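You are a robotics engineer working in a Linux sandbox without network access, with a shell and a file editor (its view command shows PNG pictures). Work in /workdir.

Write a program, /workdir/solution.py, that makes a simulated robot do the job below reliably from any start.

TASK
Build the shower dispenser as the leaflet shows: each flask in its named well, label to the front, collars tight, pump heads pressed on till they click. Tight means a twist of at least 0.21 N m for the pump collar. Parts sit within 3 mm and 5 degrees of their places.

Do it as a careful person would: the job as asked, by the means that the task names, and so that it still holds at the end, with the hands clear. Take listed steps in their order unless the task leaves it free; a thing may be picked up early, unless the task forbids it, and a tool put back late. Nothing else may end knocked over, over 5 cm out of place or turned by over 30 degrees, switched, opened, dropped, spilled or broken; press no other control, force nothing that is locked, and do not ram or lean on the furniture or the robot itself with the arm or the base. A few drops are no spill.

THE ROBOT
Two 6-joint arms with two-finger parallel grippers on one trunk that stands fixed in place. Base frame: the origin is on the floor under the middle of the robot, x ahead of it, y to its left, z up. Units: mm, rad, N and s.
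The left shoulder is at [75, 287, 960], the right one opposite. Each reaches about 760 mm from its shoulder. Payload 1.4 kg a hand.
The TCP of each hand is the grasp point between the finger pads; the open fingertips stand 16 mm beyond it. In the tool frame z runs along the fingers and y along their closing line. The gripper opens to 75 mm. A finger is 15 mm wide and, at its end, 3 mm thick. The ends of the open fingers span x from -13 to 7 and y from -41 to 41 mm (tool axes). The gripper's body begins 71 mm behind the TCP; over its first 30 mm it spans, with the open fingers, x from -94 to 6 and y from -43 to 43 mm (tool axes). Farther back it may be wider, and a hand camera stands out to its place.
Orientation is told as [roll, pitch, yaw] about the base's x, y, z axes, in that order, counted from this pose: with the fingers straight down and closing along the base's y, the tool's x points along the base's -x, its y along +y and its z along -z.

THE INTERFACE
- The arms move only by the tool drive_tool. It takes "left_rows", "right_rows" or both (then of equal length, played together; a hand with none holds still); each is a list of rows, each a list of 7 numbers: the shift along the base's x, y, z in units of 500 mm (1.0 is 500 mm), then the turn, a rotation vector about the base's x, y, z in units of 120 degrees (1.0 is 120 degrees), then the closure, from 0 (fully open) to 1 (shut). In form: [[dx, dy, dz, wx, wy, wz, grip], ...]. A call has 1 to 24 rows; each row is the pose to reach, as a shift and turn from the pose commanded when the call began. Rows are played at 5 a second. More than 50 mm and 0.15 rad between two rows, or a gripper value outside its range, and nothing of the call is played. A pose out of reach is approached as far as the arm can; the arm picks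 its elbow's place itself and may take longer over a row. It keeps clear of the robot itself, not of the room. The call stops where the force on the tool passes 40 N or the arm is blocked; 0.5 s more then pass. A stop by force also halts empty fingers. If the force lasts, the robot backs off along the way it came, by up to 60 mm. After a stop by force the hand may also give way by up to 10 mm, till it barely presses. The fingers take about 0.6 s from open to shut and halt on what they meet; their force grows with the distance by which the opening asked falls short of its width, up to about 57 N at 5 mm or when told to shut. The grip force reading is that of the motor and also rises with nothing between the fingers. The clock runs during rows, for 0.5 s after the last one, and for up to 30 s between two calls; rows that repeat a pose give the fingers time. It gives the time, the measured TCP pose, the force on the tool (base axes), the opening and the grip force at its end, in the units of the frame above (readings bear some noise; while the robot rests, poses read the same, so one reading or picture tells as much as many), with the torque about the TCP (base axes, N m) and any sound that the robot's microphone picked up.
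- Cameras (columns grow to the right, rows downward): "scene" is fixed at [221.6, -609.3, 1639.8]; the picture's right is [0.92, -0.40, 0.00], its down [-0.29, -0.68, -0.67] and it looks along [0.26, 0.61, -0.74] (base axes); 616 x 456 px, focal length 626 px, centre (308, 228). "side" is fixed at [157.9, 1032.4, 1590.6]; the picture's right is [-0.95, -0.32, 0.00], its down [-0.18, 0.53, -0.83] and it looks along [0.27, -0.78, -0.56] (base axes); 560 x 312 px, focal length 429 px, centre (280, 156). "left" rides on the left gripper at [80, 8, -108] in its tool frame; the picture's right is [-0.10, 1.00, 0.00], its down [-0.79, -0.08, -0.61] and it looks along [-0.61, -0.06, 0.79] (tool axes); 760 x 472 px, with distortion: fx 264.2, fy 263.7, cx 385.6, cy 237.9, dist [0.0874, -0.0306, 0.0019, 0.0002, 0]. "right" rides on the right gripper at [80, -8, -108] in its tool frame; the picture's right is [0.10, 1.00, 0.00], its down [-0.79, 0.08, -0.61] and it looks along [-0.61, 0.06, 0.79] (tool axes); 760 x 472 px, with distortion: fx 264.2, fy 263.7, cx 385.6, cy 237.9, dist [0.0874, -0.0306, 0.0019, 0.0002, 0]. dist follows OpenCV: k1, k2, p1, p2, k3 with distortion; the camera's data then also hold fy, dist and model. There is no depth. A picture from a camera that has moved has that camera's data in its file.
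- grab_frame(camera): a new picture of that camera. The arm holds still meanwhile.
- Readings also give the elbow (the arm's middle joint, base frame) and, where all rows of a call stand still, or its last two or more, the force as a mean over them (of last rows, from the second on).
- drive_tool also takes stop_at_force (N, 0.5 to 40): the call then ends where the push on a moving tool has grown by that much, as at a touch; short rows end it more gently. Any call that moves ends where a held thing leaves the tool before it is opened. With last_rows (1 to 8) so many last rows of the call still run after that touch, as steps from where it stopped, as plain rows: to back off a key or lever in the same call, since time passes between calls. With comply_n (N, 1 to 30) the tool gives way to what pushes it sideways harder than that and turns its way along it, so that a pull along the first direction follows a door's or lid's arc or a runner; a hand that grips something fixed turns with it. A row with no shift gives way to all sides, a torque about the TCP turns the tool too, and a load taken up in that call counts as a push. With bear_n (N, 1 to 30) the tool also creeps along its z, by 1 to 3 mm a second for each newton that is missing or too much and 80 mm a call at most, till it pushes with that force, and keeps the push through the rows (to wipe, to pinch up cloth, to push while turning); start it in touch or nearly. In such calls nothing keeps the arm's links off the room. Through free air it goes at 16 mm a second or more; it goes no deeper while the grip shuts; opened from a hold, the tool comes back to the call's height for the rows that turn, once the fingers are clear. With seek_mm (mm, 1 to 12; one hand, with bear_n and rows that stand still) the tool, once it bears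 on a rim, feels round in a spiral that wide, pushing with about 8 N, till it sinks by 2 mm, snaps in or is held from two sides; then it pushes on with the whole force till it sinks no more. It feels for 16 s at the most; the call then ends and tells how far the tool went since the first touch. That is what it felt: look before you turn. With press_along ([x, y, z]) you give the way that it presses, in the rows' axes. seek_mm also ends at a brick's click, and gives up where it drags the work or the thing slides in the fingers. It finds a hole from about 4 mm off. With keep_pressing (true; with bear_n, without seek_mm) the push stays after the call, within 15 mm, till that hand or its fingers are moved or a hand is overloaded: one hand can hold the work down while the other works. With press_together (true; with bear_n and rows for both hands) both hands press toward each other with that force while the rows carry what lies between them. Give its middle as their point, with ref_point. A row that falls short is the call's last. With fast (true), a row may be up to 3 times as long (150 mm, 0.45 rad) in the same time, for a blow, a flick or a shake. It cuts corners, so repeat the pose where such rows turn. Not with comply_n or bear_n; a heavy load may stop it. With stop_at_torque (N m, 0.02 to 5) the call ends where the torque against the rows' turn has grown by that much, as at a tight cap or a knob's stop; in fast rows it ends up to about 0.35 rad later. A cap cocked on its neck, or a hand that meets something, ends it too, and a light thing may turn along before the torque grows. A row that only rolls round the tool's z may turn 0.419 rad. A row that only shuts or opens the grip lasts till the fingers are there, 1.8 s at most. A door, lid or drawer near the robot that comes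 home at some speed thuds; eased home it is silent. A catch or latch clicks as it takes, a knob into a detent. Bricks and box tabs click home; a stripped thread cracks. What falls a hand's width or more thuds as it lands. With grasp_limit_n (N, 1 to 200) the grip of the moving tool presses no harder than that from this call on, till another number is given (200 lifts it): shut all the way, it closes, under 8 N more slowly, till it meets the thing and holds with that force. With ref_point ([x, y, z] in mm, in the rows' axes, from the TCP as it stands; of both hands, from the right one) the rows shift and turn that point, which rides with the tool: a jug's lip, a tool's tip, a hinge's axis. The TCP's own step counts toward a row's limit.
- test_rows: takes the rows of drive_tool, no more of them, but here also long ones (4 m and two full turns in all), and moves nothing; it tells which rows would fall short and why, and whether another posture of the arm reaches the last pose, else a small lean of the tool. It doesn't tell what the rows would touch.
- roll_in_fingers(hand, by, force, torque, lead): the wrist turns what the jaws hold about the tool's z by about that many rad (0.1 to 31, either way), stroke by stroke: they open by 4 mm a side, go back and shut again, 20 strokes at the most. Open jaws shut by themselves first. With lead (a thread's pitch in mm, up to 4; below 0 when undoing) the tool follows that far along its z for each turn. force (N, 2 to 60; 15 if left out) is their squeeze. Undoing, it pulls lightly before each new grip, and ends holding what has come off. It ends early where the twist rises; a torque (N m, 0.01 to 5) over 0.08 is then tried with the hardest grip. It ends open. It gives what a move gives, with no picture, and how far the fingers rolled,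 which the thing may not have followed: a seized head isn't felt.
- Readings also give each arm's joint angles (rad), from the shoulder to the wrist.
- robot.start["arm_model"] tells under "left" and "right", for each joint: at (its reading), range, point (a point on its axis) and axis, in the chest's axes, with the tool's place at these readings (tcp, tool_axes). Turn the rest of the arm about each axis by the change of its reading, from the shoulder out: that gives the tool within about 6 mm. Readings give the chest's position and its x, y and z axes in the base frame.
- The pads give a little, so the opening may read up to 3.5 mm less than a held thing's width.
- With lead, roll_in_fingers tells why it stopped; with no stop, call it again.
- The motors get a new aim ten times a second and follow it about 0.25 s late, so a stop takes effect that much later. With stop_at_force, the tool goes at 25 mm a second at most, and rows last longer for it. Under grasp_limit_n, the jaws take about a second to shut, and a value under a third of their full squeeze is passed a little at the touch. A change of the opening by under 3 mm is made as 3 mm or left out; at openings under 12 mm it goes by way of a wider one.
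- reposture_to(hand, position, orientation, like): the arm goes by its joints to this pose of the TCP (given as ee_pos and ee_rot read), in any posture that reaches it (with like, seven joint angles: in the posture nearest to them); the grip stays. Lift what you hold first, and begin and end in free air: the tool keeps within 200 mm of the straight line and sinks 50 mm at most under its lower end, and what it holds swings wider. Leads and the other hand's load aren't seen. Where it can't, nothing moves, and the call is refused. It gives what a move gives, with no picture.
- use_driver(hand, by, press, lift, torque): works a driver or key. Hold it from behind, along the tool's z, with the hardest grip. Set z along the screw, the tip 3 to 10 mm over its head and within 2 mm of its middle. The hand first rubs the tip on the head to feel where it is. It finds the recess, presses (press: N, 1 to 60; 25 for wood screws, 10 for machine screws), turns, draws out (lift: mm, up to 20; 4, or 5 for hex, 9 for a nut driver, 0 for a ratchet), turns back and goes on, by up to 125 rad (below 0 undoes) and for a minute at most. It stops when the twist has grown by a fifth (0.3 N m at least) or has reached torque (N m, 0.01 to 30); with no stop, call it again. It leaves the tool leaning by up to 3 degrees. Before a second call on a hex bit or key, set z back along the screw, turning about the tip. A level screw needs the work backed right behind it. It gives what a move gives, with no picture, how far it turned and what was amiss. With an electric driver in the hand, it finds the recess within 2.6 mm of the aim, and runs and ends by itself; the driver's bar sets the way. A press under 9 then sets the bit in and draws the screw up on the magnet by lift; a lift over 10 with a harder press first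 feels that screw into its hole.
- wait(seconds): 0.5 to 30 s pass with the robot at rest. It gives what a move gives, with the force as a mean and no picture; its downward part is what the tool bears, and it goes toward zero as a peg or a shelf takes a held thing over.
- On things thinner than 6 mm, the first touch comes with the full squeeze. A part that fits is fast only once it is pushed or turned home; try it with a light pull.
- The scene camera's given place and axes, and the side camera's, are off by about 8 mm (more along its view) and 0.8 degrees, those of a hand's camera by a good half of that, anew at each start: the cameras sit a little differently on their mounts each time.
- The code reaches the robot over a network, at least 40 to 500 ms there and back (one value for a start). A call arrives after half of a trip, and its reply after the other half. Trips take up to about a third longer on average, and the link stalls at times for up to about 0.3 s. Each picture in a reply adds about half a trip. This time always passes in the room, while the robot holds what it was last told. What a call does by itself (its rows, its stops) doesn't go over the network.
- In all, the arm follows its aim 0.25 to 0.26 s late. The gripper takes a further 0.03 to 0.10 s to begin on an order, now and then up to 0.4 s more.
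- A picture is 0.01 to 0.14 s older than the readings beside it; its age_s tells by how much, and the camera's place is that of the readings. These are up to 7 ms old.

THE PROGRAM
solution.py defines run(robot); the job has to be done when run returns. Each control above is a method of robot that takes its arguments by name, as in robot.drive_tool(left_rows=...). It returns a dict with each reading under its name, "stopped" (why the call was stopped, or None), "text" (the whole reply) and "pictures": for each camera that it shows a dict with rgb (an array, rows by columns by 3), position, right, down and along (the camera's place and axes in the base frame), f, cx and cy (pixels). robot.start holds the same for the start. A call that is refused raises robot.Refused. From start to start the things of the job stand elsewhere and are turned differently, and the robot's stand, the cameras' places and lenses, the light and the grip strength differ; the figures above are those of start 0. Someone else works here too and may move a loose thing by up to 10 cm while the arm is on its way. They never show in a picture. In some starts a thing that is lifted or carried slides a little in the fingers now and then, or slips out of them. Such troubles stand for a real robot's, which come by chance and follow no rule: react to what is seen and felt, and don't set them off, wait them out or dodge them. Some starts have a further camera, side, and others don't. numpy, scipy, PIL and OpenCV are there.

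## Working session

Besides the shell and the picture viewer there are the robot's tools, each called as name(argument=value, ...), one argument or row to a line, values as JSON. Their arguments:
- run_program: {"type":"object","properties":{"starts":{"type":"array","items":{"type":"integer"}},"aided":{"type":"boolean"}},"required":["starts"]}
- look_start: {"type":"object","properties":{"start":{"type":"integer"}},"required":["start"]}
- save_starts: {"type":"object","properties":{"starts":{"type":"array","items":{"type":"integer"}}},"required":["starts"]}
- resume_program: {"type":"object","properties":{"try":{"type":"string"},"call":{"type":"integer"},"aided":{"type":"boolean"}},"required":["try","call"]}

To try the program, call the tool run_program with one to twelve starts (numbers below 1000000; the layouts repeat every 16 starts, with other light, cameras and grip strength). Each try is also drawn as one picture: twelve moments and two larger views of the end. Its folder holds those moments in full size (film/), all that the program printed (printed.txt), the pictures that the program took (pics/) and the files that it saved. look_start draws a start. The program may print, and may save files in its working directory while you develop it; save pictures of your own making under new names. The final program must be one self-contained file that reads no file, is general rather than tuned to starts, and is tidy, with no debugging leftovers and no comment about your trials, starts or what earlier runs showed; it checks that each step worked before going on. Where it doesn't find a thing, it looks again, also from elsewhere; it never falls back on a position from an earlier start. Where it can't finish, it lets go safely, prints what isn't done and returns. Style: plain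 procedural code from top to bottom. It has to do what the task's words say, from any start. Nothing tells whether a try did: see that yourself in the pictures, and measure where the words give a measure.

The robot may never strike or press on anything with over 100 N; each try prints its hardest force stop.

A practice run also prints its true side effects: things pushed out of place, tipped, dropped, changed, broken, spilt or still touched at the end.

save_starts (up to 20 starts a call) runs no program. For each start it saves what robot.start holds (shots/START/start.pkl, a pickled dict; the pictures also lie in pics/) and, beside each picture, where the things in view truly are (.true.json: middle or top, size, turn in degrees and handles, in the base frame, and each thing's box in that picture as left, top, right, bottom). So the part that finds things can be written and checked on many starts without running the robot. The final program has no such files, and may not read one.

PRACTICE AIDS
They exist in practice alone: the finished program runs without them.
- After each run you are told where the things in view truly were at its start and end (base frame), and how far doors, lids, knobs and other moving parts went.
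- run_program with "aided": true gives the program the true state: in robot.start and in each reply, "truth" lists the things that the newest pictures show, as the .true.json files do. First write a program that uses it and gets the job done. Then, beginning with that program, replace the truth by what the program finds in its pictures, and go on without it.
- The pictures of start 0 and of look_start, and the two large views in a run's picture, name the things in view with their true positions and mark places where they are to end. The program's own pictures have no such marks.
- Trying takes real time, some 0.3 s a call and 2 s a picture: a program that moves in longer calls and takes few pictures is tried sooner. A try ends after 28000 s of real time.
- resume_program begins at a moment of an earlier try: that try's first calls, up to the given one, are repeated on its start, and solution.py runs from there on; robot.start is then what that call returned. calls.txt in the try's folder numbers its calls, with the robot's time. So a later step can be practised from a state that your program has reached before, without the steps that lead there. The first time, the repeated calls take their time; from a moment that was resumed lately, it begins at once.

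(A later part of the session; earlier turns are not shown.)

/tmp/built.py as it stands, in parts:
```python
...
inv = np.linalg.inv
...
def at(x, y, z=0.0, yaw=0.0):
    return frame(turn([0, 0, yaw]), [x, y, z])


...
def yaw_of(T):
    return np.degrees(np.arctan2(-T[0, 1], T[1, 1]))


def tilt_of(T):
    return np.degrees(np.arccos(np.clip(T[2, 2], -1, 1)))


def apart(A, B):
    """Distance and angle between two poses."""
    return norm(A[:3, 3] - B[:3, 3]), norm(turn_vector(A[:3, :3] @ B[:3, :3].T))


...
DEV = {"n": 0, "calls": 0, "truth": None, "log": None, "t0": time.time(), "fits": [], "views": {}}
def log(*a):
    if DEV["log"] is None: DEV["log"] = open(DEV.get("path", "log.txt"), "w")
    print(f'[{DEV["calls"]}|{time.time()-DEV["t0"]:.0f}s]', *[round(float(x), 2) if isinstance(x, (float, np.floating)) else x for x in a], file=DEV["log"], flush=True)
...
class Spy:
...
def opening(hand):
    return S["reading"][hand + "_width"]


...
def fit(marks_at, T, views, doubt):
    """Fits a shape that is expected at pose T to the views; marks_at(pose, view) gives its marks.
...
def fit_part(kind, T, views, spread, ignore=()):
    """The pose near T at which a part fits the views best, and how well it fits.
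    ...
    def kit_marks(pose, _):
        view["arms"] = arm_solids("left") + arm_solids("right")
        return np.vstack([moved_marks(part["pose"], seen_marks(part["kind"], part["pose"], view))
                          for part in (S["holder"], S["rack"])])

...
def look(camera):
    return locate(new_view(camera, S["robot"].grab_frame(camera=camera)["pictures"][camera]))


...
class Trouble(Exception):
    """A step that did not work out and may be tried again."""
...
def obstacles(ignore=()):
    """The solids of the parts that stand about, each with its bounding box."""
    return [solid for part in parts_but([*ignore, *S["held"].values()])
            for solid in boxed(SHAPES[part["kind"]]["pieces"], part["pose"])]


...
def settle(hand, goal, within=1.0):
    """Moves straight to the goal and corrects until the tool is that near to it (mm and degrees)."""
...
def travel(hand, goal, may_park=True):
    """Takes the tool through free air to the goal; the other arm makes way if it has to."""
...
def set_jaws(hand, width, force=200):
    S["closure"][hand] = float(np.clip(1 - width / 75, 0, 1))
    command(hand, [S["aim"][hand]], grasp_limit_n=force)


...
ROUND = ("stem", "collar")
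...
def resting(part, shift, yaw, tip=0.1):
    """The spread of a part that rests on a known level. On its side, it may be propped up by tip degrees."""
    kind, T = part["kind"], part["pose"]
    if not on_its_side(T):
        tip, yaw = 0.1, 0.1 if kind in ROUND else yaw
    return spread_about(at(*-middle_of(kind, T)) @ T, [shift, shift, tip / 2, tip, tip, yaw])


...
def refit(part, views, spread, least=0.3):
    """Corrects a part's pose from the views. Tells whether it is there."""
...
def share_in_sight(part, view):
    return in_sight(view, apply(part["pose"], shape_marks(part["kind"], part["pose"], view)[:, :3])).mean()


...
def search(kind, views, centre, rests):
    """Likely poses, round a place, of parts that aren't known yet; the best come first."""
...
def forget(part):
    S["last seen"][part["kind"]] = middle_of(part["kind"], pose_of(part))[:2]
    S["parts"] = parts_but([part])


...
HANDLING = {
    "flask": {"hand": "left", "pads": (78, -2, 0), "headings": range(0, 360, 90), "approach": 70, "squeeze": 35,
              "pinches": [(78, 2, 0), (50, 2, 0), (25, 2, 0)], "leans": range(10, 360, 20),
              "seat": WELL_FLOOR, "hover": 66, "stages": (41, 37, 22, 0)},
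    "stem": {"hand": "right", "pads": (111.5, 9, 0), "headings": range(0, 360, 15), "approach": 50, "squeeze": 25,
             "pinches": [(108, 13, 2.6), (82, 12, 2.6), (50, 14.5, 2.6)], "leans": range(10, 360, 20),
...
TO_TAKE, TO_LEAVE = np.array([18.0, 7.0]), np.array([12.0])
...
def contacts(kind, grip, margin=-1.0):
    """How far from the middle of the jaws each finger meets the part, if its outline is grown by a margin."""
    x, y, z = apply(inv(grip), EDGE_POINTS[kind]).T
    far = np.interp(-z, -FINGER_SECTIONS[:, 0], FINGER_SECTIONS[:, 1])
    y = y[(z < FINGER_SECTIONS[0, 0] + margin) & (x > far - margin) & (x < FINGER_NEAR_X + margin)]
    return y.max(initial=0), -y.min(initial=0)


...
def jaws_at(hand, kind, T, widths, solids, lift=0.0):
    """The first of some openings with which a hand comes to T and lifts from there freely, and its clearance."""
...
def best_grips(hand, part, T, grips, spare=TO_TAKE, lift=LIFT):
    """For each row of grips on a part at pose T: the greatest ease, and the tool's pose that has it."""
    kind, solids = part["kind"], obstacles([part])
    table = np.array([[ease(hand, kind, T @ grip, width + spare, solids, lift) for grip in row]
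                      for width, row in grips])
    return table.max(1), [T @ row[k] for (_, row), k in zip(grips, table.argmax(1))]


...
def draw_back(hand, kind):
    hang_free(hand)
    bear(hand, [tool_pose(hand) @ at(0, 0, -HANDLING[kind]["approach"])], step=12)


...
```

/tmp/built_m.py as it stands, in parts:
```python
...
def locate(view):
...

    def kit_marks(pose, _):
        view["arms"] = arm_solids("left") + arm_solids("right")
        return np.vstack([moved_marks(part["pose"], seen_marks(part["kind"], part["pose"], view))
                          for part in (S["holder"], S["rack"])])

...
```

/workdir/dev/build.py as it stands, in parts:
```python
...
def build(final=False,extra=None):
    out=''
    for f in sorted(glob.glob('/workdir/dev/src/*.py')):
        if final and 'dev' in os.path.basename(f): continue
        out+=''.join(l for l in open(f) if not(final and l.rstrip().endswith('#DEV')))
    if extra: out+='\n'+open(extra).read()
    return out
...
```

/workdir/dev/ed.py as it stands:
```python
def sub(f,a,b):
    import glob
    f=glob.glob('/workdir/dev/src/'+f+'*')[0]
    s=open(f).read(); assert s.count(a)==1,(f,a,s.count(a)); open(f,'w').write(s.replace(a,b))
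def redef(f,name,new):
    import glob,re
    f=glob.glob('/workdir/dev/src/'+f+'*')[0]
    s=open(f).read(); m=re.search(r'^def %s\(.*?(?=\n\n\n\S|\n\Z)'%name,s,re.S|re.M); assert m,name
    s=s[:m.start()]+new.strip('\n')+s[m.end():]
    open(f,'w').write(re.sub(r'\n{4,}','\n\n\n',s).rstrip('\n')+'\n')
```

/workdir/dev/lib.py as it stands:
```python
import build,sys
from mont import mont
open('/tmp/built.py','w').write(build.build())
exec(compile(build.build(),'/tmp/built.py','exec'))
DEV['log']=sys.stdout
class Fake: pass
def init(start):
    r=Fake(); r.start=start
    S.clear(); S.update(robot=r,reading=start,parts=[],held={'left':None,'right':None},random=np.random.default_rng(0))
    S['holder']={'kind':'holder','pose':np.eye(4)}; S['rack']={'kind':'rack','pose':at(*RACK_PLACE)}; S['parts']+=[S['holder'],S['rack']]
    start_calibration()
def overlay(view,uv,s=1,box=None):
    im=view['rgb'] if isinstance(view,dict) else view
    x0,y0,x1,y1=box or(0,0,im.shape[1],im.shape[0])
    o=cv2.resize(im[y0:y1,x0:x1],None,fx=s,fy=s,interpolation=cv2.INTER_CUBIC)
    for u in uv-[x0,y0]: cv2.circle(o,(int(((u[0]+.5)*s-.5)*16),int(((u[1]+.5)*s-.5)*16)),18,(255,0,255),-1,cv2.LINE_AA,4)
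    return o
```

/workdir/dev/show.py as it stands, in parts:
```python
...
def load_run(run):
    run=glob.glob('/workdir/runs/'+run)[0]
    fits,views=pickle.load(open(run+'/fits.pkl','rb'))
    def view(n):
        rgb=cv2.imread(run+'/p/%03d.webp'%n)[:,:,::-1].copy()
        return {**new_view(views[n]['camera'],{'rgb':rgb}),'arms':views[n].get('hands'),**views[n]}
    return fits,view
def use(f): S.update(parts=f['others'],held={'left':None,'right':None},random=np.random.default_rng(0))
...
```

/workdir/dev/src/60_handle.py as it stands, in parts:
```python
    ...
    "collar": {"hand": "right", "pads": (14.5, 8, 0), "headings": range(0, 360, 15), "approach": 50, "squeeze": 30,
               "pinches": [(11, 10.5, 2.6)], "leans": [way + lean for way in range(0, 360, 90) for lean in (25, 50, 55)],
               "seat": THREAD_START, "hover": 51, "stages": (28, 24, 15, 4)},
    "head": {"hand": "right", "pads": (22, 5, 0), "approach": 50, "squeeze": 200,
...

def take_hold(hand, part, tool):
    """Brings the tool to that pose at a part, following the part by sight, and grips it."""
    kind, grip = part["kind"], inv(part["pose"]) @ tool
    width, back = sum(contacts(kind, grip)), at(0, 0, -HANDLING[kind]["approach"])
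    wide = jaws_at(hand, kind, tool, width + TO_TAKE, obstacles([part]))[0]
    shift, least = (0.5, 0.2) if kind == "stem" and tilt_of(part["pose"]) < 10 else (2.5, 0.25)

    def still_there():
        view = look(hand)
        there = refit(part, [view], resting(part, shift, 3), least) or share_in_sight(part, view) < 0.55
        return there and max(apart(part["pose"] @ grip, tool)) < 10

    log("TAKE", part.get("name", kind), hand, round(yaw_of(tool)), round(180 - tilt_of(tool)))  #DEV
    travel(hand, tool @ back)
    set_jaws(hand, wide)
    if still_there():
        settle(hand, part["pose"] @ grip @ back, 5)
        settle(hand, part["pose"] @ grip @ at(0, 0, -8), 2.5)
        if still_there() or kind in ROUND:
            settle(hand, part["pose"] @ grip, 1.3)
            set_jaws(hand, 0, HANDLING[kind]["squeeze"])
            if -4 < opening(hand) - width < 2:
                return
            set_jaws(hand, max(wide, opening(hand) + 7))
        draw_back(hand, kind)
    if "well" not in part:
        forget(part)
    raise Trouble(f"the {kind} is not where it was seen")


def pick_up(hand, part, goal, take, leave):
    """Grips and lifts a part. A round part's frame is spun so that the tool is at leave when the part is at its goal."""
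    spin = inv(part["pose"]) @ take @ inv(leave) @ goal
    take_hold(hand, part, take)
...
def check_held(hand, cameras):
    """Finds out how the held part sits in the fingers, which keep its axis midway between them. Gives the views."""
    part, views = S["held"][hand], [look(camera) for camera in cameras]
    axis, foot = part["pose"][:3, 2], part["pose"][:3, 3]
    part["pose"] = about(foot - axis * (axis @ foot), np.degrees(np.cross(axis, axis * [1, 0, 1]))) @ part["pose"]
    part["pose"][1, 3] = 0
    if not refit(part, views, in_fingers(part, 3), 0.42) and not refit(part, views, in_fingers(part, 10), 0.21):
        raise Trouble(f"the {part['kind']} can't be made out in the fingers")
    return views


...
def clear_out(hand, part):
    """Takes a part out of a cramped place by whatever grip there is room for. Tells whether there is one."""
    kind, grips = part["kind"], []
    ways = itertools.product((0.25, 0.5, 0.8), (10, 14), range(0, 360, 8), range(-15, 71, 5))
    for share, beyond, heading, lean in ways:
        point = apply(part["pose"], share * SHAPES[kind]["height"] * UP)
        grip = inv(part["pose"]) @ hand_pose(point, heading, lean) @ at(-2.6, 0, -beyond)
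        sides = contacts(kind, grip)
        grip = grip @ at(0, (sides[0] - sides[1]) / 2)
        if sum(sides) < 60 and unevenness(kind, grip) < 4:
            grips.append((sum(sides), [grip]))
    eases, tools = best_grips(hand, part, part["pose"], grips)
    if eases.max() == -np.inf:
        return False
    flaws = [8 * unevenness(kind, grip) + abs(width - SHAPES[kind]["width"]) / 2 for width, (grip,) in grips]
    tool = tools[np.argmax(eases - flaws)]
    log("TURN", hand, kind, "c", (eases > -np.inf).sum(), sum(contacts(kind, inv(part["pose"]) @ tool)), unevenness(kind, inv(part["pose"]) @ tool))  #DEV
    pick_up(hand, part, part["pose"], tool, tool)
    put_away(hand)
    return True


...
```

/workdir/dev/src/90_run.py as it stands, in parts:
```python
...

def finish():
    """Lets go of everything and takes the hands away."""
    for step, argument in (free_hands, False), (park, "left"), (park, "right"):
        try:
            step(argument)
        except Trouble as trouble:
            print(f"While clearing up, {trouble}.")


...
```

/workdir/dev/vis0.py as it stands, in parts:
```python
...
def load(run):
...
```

```bash
cd /workdir/dev; cat build.py ed.py src/15_dev.py; cat t_mv.py | head -60
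```

```text
import glob,sys,os
def build(final=False,extra=None):
    out=''
    for f in sorted(glob.glob('/workdir/dev/src/*.py')):
        if final and 'dev' in os.path.basename(f): continue
        out+=''.join(l for l in open(f) if not(final and l.rstrip().endswith('#DEV')))
    if extra: out+='\n'+open(extra).read()
    return out
if __name__=='__main__':
    a=sys.argv[1:]
    open('/workdir/solution.py','w').write(build(a==['final'],a[0] if a and a!=['final'] else None))
def sub(f,a,b):
    import glob
    f=glob.glob('/workdir/dev/src/'+f+'*')[0]
    s=open(f).read(); assert s.count(a)==1,(f,a,s.count(a)); open(f,'w').write(s.replace(a,b))
def redef(f,name,new):
    import glob,re
    f=glob.glob('/workdir/dev/src/'+f+'*')[0]
    s=open(f).read(); m=re.search(r'^def %s\(.*?(?=\n\n\n\S|\n\Z)'%name,s,re.S|re.M); assert m,name
    s=s[:m.start()]+new.strip('\n')+s[m.end():]
    open(f,'w').write(re.sub(r'\n{4,}','\n\n\n',s).rstrip('\n')+'\n')
import pickle, time, os, copy, re
np.set_printoptions(precision=2, suppress=True, linewidth=200)
DEV = {"n": 0, "calls": 0, "truth": None, "log": None, "t0": time.time(), "fits": [], "views": {}}
def log(*a):
    if DEV["log"] is None: DEV["log"] = open(DEV.get("path", "log.txt"), "w")
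    print(f'[{DEV["calls"]}|{time.time()-DEV["t0"]:.0f}s]', *[round(float(x), 2) if isinstance(x, (float, np.floating)) else x for x in a], file=DEV["log"], flush=True)
def note(what, *a):
    if what == "cal":
        view, widen, x, match = a
        log("  cal", view["camera"], "pic", view.get("n"), widen, x.round(1), match)
    if what == "fit" and not DEV.get("quiet"):
        kind, T, x, match, views, ignore, spread = a
        T2 = T @ from_six(x)
        for v in views: DEV["views"][v.get("n")] = {k: x for k, x in v.items() if k not in ("rgb", "image", "maps")}
        DEV["fits"].append(dict(kind=kind, T0=T, T=T2, views=[v.get("n") for v in views], spread=spread, others=[{"kind": p["kind"], "pose": pose_of(p)} for p in parts_but(ignore)], call=DEV["calls"], match=match, held=any(p is q for p in ignore for q in S["held"].values())))
        log("  fit#%d" % (len(DEV["fits"]) - 1), kind, [v.get("n") for v in views], "dx", x.round(1), "->", np.r_[T2[:3, 3], np.degrees(T2[:2, 2]), yaw_of(T2)].round(1), match)
def true_parts(word):
    """true poses in the estimated board frame"""
    out = []
    for t in DEV["truth"] or []:
        if word in t["name"]:
            B = DEV.get("B", board_pose(S["errors"]))
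            out.append((apply(inv(B), t["centre"]).round(1).tolist(), round(float(wrap(t["yaw"] + 90 - yaw_of(B))), 1), t["tilt"]))
    return out
class Spy:
    def __init__(self, robot):
        self.robot, self.start, self.Refused = robot, robot.start, robot.Refused
        os.makedirs("p", exist_ok=True); self.rec = []; self.keep("start", {}, robot.start)
    def keep(self, name, kw, r):
        if r.get("truth"): DEV["truth"] = r["truth"]
        for t in r.get("truth") or []:
            if t["name"] == "dispenser kit board": DEV["B"] = at(*t["centre"][:2], 752, t["yaw"] + 90)
        for c, p in r.get("pictures", {}).items():
            p["n"] = DEV["n"]; DEV["n"] += 1
            cv2.imwrite("p/%03d.webp" % p["n"], p["rgb"][:, :, ::-1], [cv2.IMWRITE_WEBP_QUALITY, 101])
        self.rec.append((name, kw, {**r, "pictures": {c: {k: v for k, v in p.items() if k != "rgb"} for c, p in r.get("pictures", {}).items()}}))
    def __getattr__(self, name):
        def call(**kw):
            r = getattr(self.robot, name)(**kw); DEV["calls"] += 1; self.keep(name, kw, r)
            if name not in ("drive_tool", "wait") and r["text"] != "taken": log("TEXT", r["text"][-300:])
            if name in ("drive_tool", "wait"):
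                extra = [l for l in r["text"].split("\n") if not l.startswith(("clock", "left_", "right_", "chest")) and "joints allow" not in l]
                extra += [l for l in r["text"].split("\n") if l.startswith(("left_", "right_")) and not re.match(r"\w+_(ee_|wrist_f|mean f|ft_t|width|grasp_f|joint a|elbow)", l)]
                for h in HANDS:
                    if h + "_rows" in kw:
                        rows = np.array(kw[h + "_rows"]); R = frame(Rotation.from_euler("xyz", r[h + "_ee_rot"]).as_matrix() @ np.diag([-1.0, 1.0, -1.0]), r[h + "_ee_pos"]); T = true_pose(h, R, S["errors"])
                        A = S["aim"][h]; lag = R[:3, 3] - A[:3, 3] - rows[-1, :3] * 500; lr = turn_vector(R[:3, :3] @ (turn(rows[-1, 3:6] * 120) @ A[:3, :3]).T)
                        log("   ", h[0], len(rows), "at", T[:3, 3].round(1), "az %.1f ln %.1f" % (yaw_of(T), 180 - tilt_of(T)), "lag", np.r_[lag, lr[2]].round(1), "F", r[h + "_wrist_force"], "Tz", r[h + "_ft_torque"][2], "w", r[h + "_width"], round(r[h + "_grasp_force"]), r["stopped"] or "", extra or "")
            return r
        return call
    def save(self):
        pickle.dump(self.rec, open("rec.pkl", "wb")); pickle.dump((DEV["fits"], DEV["views"]), open("fits.pkl", "wb"))
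def checkpoint(name):
    log("CHECKPOINT", name, "call", DEV["calls"])
    if isinstance(S["robot"], Spy):
        pickle.dump(({k: v for k, v in S.items() if k != "robot"}, DEV["calls"]), open("cp_%d.pkl" % DEV["calls"], "wb")); S["robot"].save()
def restore(robot, path):
    state, DEV["calls"] = pickle.load(open(path, "rb")); S.update(state); S["robot"] = robot
from show import *
import collections
DEV['quiet']=True; rnd=np.random.default_rng(int(sys.argv[1])); R=collections.defaultdict(list)
for d in sorted(glob.glob('/workdir/runs/019_start*'))[int(sys.argv[1])::2]:
    fits,view=load_run(os.path.basename(d)); L=open(d+'/log.txt').read()
    for m in re.finditer(r'TAKE.*?fit#(\d+).*?fit#(\d+)',L,re.S):
        f=fits[int(m[1])]; k=f['kind']; use(f); v=view(f['views'][0]); R[k,'true'].append(f['match']); R[k,'true2'].append(fits[int(m[2])]['match'])
        if k=='stem': continue
        for _ in range(6):
            a=rnd.uniform(0,6.28); T0=at(*rnd.uniform(8,35)*np.array([np.cos(a),np.sin(a)]))@f['T']@at(0,0,0,rnd.uniform(-30,30)*(k not in ROUND))
            T,mm=fit_part(k,T0,[v],resting({'kind':k,'pose':T0},2.5,3))
            if apart(T,f['T'])[0]>5 or apart(T,f['T'])[1]>10: R[k,'wrong'].append(mm)
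pickle.dump(dict(R),open('/tmp/mv%s.pkl'%sys.argv[1],'wb'))
```

```bash
cd /workdir/runs; python - <<'E'
import glob,re,collections
R=collections.defaultdict(list)
for d in sorted(glob.glob('01[3-9]_start*')):
    try: L=open(d+'/log.txt').read().split('\n')
    except: continue
    for i,l in enumerate(L):
        m=re.search(r'TAKE (.*?) (left|right)',l)
        if m:
            f=[x for x in L[i+1:i+60] if 'fit#' in x][:2]
            if not f: continue
            k=f[0].split()[2]
            R[k].append((float(f[0].split()[-1]),float(f[1].split()[-1]) if len(f)>1 else 0,d,i))
for k,v in R.items():
    print(k,len(v)); 
    for x in sorted(v)[:9]: print('   ',x)
E
```

```text
flask 268
    (0.09, 0.72, '016_start8', 388)
    (0.27, 0.32, '016_start8', 316)
    (0.3, 0.28, '016_start8', 432)
    (0.3, 0.3, '016_start0', 357)
    (0.37, 0.42, '018_start13', 78)
    (0.4, 0.5, '019_start47', 79)
    (0.4, 0.51, '016_start12', 131)
    (0.41, 0.28, '016_start4', 298)
    (0.41, 0.39, '016_start7', 134)
stem 246
    (0.31, 0.42, '014_start31', 192)
    (0.32, 0.4, '015_start31', 253)
    (0.34, 0.37, '014_start30', 275)
    (0.35, 0.4, '015_start41', 372)
    (0.36, 0.4, '015_start32', 262)
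    (0.36, 0.42, '019_start43', 213)
    (0.36, 0.43, '019_start49', 303)
    (0.36, 0.48, '017_start0', 278)
    (0.36, 0.5, '017_start3', 305)
collar 233
    (0.0, 0.53, '017_start11', 650)
    (0.0, 0.63, '017_start11', 560)
    (0.0, 0.63, '017_start11', 620)
    (0.0, 0.64, '017_start11', 590)
    (0.11, 0.0, '018_start15', 462)
    (0.12, 0.72, '014_start18', 333)
    (0.25, 0.57, '015_start41', 634)
    (0.25, 0.58, '015_start41', 580)
    (0.26, 0.49, '017_start1', 514)
head 233
    (0.17, 0.65, '014_start20', 882)
    (0.18, 0.61, '017_start2', 689)
    (0.18, 0.62, '018_start10', 1115)
    (0.18, 0.63, '017_start2', 660)
    (0.18, 0.63, '017_start2', 718)
    (0.21, 0, '017_start2', 747)
    (0.26, 0.36, '017_start7', 711)
    (0.37, 0.3, '018_start9', 1120)
    (0.4, 0.4, '014_start18', 911)
```

```bash
cd /workdir/dev; cat > t_mv2.py <<'E'
from show import *
import collections
DEV['quiet']=True; rnd=np.random.default_rng(int(sys.argv[1])); R=collections.defaultdict(list)
for d in sorted(glob.glob('/workdir/runs/019_start*'))[int(sys.argv[1])::2]:
    fits,view=load_run(os.path.basename(d)); L=open(d+'/log.txt').read()
    for m in re.finditer(r'TAKE.*?fit#(\d+).*?fit#(\d+)',L,re.S):
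        f=fits[int(m[1])]; k=f['kind']; use(f); v=view(f['views'][0])
        if k=='stem' or tilt_of(f['T'])>10: continue
        T,mm=fit_part(k,f['T0'],[v],resting({'kind':k,'pose':f['T0']},10,12)); R[k,'true wide stays'].append(max(apart(T,f['T']))<3)
        for _ in range(4):
            a=rnd.uniform(0,6.28); T0=at(*rnd.uniform(8,50)*np.array([np.cos(a),np.sin(a)]))@f['T']@at(0,0,0,rnd.uniform(-30,30)*(k not in ROUND))
            T,mm=fit_part(k,T0,[v],resting({'kind':k,'pose':T0},2.5,3))
            wrong=lambda T:apart(T,f['T'])[0]>5 or apart(T,f['T'])[1]>10
            R[k,'old bad'].append(mm>=.25 and wrong(T) and max(apart(T,T0))<10)
            if mm<.36: T,mm=fit_part(k,T0,[v],resting({'kind':k,'pose':T0},10,12))
            R[k,'new bad'].append(mm>=.25 and wrong(T) and max(apart(T,T0))<10)
for k,v in sorted(R.items()): print(k,len(v),np.sum(v))
E
export OMP_NUM_THREADS=1; (timeout 550 python t_mv2.py 0 > /tmp/a0.txt 2>&1 &  timeout 550 python t_mv2.py 1 > /tmp/a1.txt 2>&1; wait); cat /tmp/a0.txt /tmp/a1.txt
```

```text
('collar', 'new bad') 76 0
('collar', 'old bad') 76 2
('collar', 'true wide stays') 19 19
('flask', 'new bad') 76 1
('flask', 'old bad') 76 6
('flask', 'true wide stays') 19 19
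('head', 'new bad') 80 1
('head', 'old bad') 80 2
('head', 'true wide stays') 20 20
('collar', 'new bad') 72 0
('collar', 'old bad') 72 4
('collar', 'true wide stays') 18 18
('flask', 'new bad') 80 0
('flask', 'old bad') 80 8
('flask', 'true wide stays') 20 20
('head', 'new bad') 76 1
('head', 'old bad') 76 1
('head', 'true wide stays') 19 19
```

```bash
cd /workdir/dev; python - <<'E'
from ed import *
sub('60','range(0, 360, 8), range(-15, 71, 5))','range(0, 360, 15), range(-15, 71, 5))')
redef('60','take_hold','''
def take_hold(hand, part, tool):
    """Brings the tool to that pose at a part, following the part by sight, and grips it."""
    kind, grip = part["kind"], inv(part["pose"]) @ tool
    width, back = sum(contacts(kind, grip)), at(0, 0, -HANDLING[kind]["approach"])
    wide = jaws_at(hand, kind, tool, width + TO_TAKE, obstacles([part]))[0]
    upright = tilt_of(part["pose"]) < 10
    # How far round its place the part is sought, and how well it has to fit.
    from_near = [(0.5, 0.2) if upright and kind == "stem" else (2.5, 0.25)]
    from_afar = [(2.5, 0.36), (10, 0.25)] if upright and kind != "stem" else from_near

    def still_there(tries):
        view = look(hand)
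        seen = any(refit(part, [view], resting(part, shift, 1.2 * shift), least) for shift, least in tries)
        return (seen or share_in_sight(part, view) < 0.55) and max(apart(part["pose"] @ grip, tool)) < 10

    log("TAKE", part.get("name", kind), hand, round(yaw_of(tool)), round(180 - tilt_of(tool)))  #DEV
    travel(hand, tool @ back)
    set_jaws(hand, wide)
    if still_there(from_afar):
        settle(hand, part["pose"] @ grip @ back, 5)
        settle(hand, part["pose"] @ grip @ at(0, 0, -8), 2.5)
        if still_there(from_near) or kind in ROUND:
            settle(hand, part["pose"] @ grip, 1.3)
            set_jaws(hand, 0, HANDLING[kind]["squeeze"])
            if -4 < opening(hand) - width < 2:
                return
            set_jaws(hand, max(wide, opening(hand) + 7))
        draw_back(hand, kind)
    if "well" not in part:
        forget(part)
    raise Trouble(f"the {kind} is not where it was seen")
''')
E
python - <<'E'
import json,glob
f=sorted(glob.glob('/workdir/shots/0/**/*.true.json',recursive=True))[0]
j=json.load(open(f))
print(json.dumps(j)[:2500])
E
grep -h "TROUBLE" /workdir/runs/01[2-9]_start*/log.txt | sed 's/^\[[^]]*\] //' | sort | uniq -c | sort -rn | head -30
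```

```text
{"time_s": 0.0, "things": [{"name": "shampoo flask", "centre": [465.0, 266.0, 811.0], "size": [49.0, 49.0, 118.0], "yaw": -16.0, "tilt": 0, "foot_top_z": [752.0, 870.0], "box": [484, 215, 520, 245]}, {"name": "pump stem", "centre": [474.0, -126.0, 818.0], "size": [24.0, 24.0, 128.0], "yaw": -90.0, "tilt": 0, "foot_top_z": [754.0, 882.0], "box": [227, 272, 251, 298]}, {"name": "conditioner flask", "centre": [580.0, 320.0, 811.0], "size": [49.0, 49.0, 118.0], "yaw": -90.0, "tilt": 0, "foot_top_z": [752.0, 870.0]}, {"name": "pump stem", "centre": [542.0, -126.0, 818.0], "size": [24.0, 24.0, 128.0], "yaw": -90.0, "tilt": 0, "foot_top_z": [754.0, 882.0]}, {"name": "shower gel flask", "centre": [485.0, 374.0, 811.0], "size": [49.0, 49.0, 118.0], "yaw": -90.0, "tilt": 0, "foot_top_z": [752.0, 870.0], "box": [527, 216, 602, 283]}, {"name": "pump stem", "centre": [610.0, -125.0, 818.0], "size": [24.0, 24.0, 128.0], "yaw": -90.0, "tilt": 0, "foot_top_z": [754.0, 882.0]}, {"name": "pump collar", "centre": [474.0, -191.0, 763.0], "size": [33.0, 33.0, 22.0], "yaw": -90.0, "tilt": 0, "foot_top_z": [752.0, 774.0], "box": [202, 255, 231, 278]}, {"name": "pump head", "centre": [478.0, -256.0, 766.0], "size": [28.0, 51.0, 29.0], "yaw": -90.0, "tilt": 0, "foot_top_z": [752.0, 781.0], "box": [164, 264, 191, 290]}, {"name": "pump collar", "centre": [542.0, -191.0, 763.0], "size": [33.0, 33.0, 22.0], "yaw": -90.0, "tilt": 0, "foot_top_z": [752.0, 774.0], "box": [221, 282, 242, 300]}, {"name": "pump head", "centre": [546.0, -256.0, 766.0], "size": [28.0, 51.0, 29.0], "yaw": -90.0, "tilt": 0, "foot_top_z": [752.0, 781.0], "box": [187, 291, 211, 316]}, {"name": "pump collar", "centre": [610.0, -190.0, 763.0], "size": [33.0, 33.0, 22.0], "yaw": -90.0, "tilt": 0, "foot_top_z": [752.0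, 774.0]}, {"name": "pump head", "centre": [614.0, -255.0, 766.0], "size": [28.0, 51.0, 29.0], "yaw": -90.0, "tilt": 0, "foot_top_z": [752.0, 781.0]}, {"name": "dispenser holder", "centre": [509.0, 64.0, 772.0], "size": [244.0, 76.0, 40.0], "yaw": -90.0, "tilt": 0, "foot_top_z": [752.0, 792.0], "box": [323, 235, 440, 294]}, {"name": "dispenser kit board", "centre": [551.0, 64.0, 766.0], "size": [720.0, 220.0, 52.0], "yaw": -90.0, "tilt": 0, "foot_top_z": [740.0, 792.0], "box": [144, 199, 581, 322]}]}
    163 TROUBLE a part slipped out of the fingers
     17 TROUBLE a head is nowhere to be seen
     13 TROUBLE the stem is not between the fingers
     12 TROUBLE no stem can be gripped so that it goes in
     12 TROUBLE a stem is nowhere to be seen
     10 TROUBLE the collar is no longer at its place
      9 TROUBLE no collar can be gripped so that it goes in
      8 TROUBLE no flask can be gripped so that it goes in
      7 TROUBLE a collar is nowhere to be seen
      6 TROUBLE the right hand stopped short (stopped in row 7 (right hand): the held thing left the tool; the commanded pose is now the measured one)
      5 TROUBLE the head is no longer at its place
      5 TROUBLE the collar does not go in
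      5 TROUBLE something is in the way of the right hand
      5 TROUBLE something is in the way of the left hand
      5 TROUBLE no head can be gripped so that it goes in
      4 TROUBLE the right hand stopped short (out of reach)
      4 TROUBLE the collar is not where it was seen
      3 TROUBLE the left hand stopped short (out of reach)
      3 TROUBLE a flask is nowhere to be seen
      2 TROUBLE the stem is not where it was seen
      2 TROUBLE the shampoo collar does not sit right
      2 TROUBLE the right hand stopped short (stopped in row 6 (right hand): the held thing left the tool; the commanded pose is now the measured one)
      2 TROUBLE the head is not where it was seen
      2 TROUBLE the flask is not between the fingers
      2 TROUBLE the collar is not between the fingers
      1 TROUBLE the stem is no longer at its place
      1 TROUBLE the shampoo head does not sit right
      1 TROUBLE the right hand stopped short (stopped in row 4 (right hand): the held thing left the tool; the commanded pose is now the measured one)
      1 TROUBLE the right hand stopped short (stopped in row 10 (right hand): the held thing left the tool; the commanded pose is now the measured one)
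      1 TROUBLE the left hand stopped short (stopped in row 4 (left hand): the held thing left the tool; the commanded pose is now the measured one)
```

```bash
cd /workdir/dev; python - <<'E'
from ed import *
sub('60','''    axis, foot = part["pose"][:3, 2], part["pose"][:3, 3]
''','''    if not any(view["located"] for view in views):
        raise Trouble("the board can't be made out")
    axis, foot = part["pose"][:3, 2], part["pose"][:3, 3]
''')
sub('90','''                raise


def finish''','''                raise
            print(f"Trying again, as {trouble}.")


def finish''')
sub('60','''               "pinches": [(11, 10.5, 2.6)], "leans": [way + lean for way in range(0, 360, 90) for lean in (25, 50, 55)],
''','''               "pinches": [(11, 10.5, 2.6)], "leans": [90 * way + lean for way in range(4) for lean in (25, 50, 55)],
''')
E
python - <<'E'
import sys,re,ast
sys.path.insert(0,'/workdir/dev')
from build import build
s=build(True)
for i,l in enumerate(s.split('\n')):
    if len(l)>120: print(i,len(l),l)
t=ast.parse(s)
names=[]
for n in t.body:
    if isinstance(n,(ast.FunctionDef,ast.ClassDef)): names.append(n.name)
    if isinstance(n,ast.Assign):
        for x in ast.walk(n.targets[0]):
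            if isinstance(x,ast.Name): names.append(x.id)
used=[x.id for x in ast.walk(t) if isinstance(x,ast.Name) and isinstance(x.ctx,ast.Load)]
print([n for n in names if n not in used])
for f in ast.walk(t):
    if isinstance(f,ast.FunctionDef):
        ld={x.id for x in ast.walk(f) if isinstance(x,ast.Name) and isinstance(x.ctx,ast.Load)}
        st={x.id for x in ast.walk(f) if isinstance(x,ast.Name) and isinstance(x.ctx,ast.Store)}|{a.arg for a in f.args.args}
        if st-ld-{'_'}: print(f.name,st-ld-{'_'})
print(len(s.split('\n')))
E
python -m pyflakes --version; python -m pycodestyle --version
```

```text
1386 121     """Grips and lifts a part. A round part's frame is spun so that the tool is at leave when the part is at its goal."""
['run']
kit_marks {'pose'}
1838
python3.13: No module named pyflakes
python3.13: No module named pycodestyle
```

```bash
cd /workdir/dev; python - <<'E'
from ed import *
sub('60','''Grips and lifts a part. A round part's frame is spun so that the tool is at leave when the part is at its goal.''','''Grips and lifts a part. A round part's frame is spun so that the tool is at leave when it is at its goal.''')
sub('30','def kit_marks(pose, _):','def kit_marks(*_):')
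sub('60','''    eases, tools = best_grips(hand, part, part["pose"], grips)
    if eases.max() == -np.inf:
        return False
''','''    eases, tools = best_grips(hand, part, part["pose"], grips) if grips else ([], [])
    if not np.isfinite(eases).any():
        return False
''')
E
export OMP_NUM_THREADS=1; (timeout 560 python mock.py 0 2 4 6 20 22 > /tmp/a0.txt 2>&1 &  timeout 560 python mock.py 1 3 5 7 21 23 > /tmp/a1.txt 2>&1; wait); tail -n 12 /tmp/a0.txt /tmp/a1.txt | cut -c1-200
```

```text
==> /tmp/a0.txt <==
0 ok 15 calls 329 pics 120 sim 672 cpu 13 turns 0 troubles 0
2 ok 15 calls 324 pics 119 sim 654 cpu 13 turns 0 troubles 0
4 ok 15 calls 343 pics 124 sim 701 cpu 70 turns 1 troubles 0
6 ok 15 calls 325 pics 119 sim 663 cpu 15 turns 0 troubles 0
20 ok 15 calls 367 pics 131 sim 748 cpu 187 turns 3 troubles 0
22 ok 15 calls 336 pics 122 sim 682 cpu 25 turns 1 troubles 0

==> /tmp/a1.txt <==
1 ok 15 calls 325 pics 119 sim 661 cpu 13 turns 0 troubles 0
3 ok 15 calls 324 pics 119 sim 675 cpu 14 turns 0 troubles 0
5 ok 15 calls 325 pics 119 sim 665 cpu 13 turns 0 troubles 0
7 ok 15 calls 339 pics 123 sim 685 cpu 78 turns 1 troubles 0
21 ok 15 calls 343 pics 124 sim 689 cpu 28 turns 1 troubles 0
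23 ok 15 calls 343 pics 124 sim 697 cpu 76 turns 1 troubles 0
```

```bash
cd /workdir/dev; cp -r src src_old7; python build.py final; cd ..; grep -n -i "log(\|DEV\|note(\|checkpoint\|truth" solution.py; python -c "import solution"; wc -l solution.py
```

```text
539:    """Searches the range of doubt for deviations from pose T at which the marks lie on edges."""
567:    """Refines the deviation x from pose T. Gives it, its certainty, and how well each mark fits."""
592:    Gives the deviation in the shape's frame, the doubt left and the share of marks that lie on edges.
609:    spread gives the likely deviations in the part's frame: six numbers, or rows of such.
1080:            light = np.log(ndimage.gaussian_filter1d(colours.sum(1), 1.5) + 10)
1098:    red, green, blue = np.log(np.vstack(colours) + 5).T
1601:    deviation = inv(seat) @ part["pose"]
1602:    return (norm(middle_of(kind, deviation)[:2]) < 5 and deviation[2, 3] < (8 if kind == "collar" else 3.5)
1603:            and tilt_of(deviation) < 6 and (kind in ROUND or abs(yaw_of(deviation)) < 5 and front_known(part)))
1837 solution.py
```

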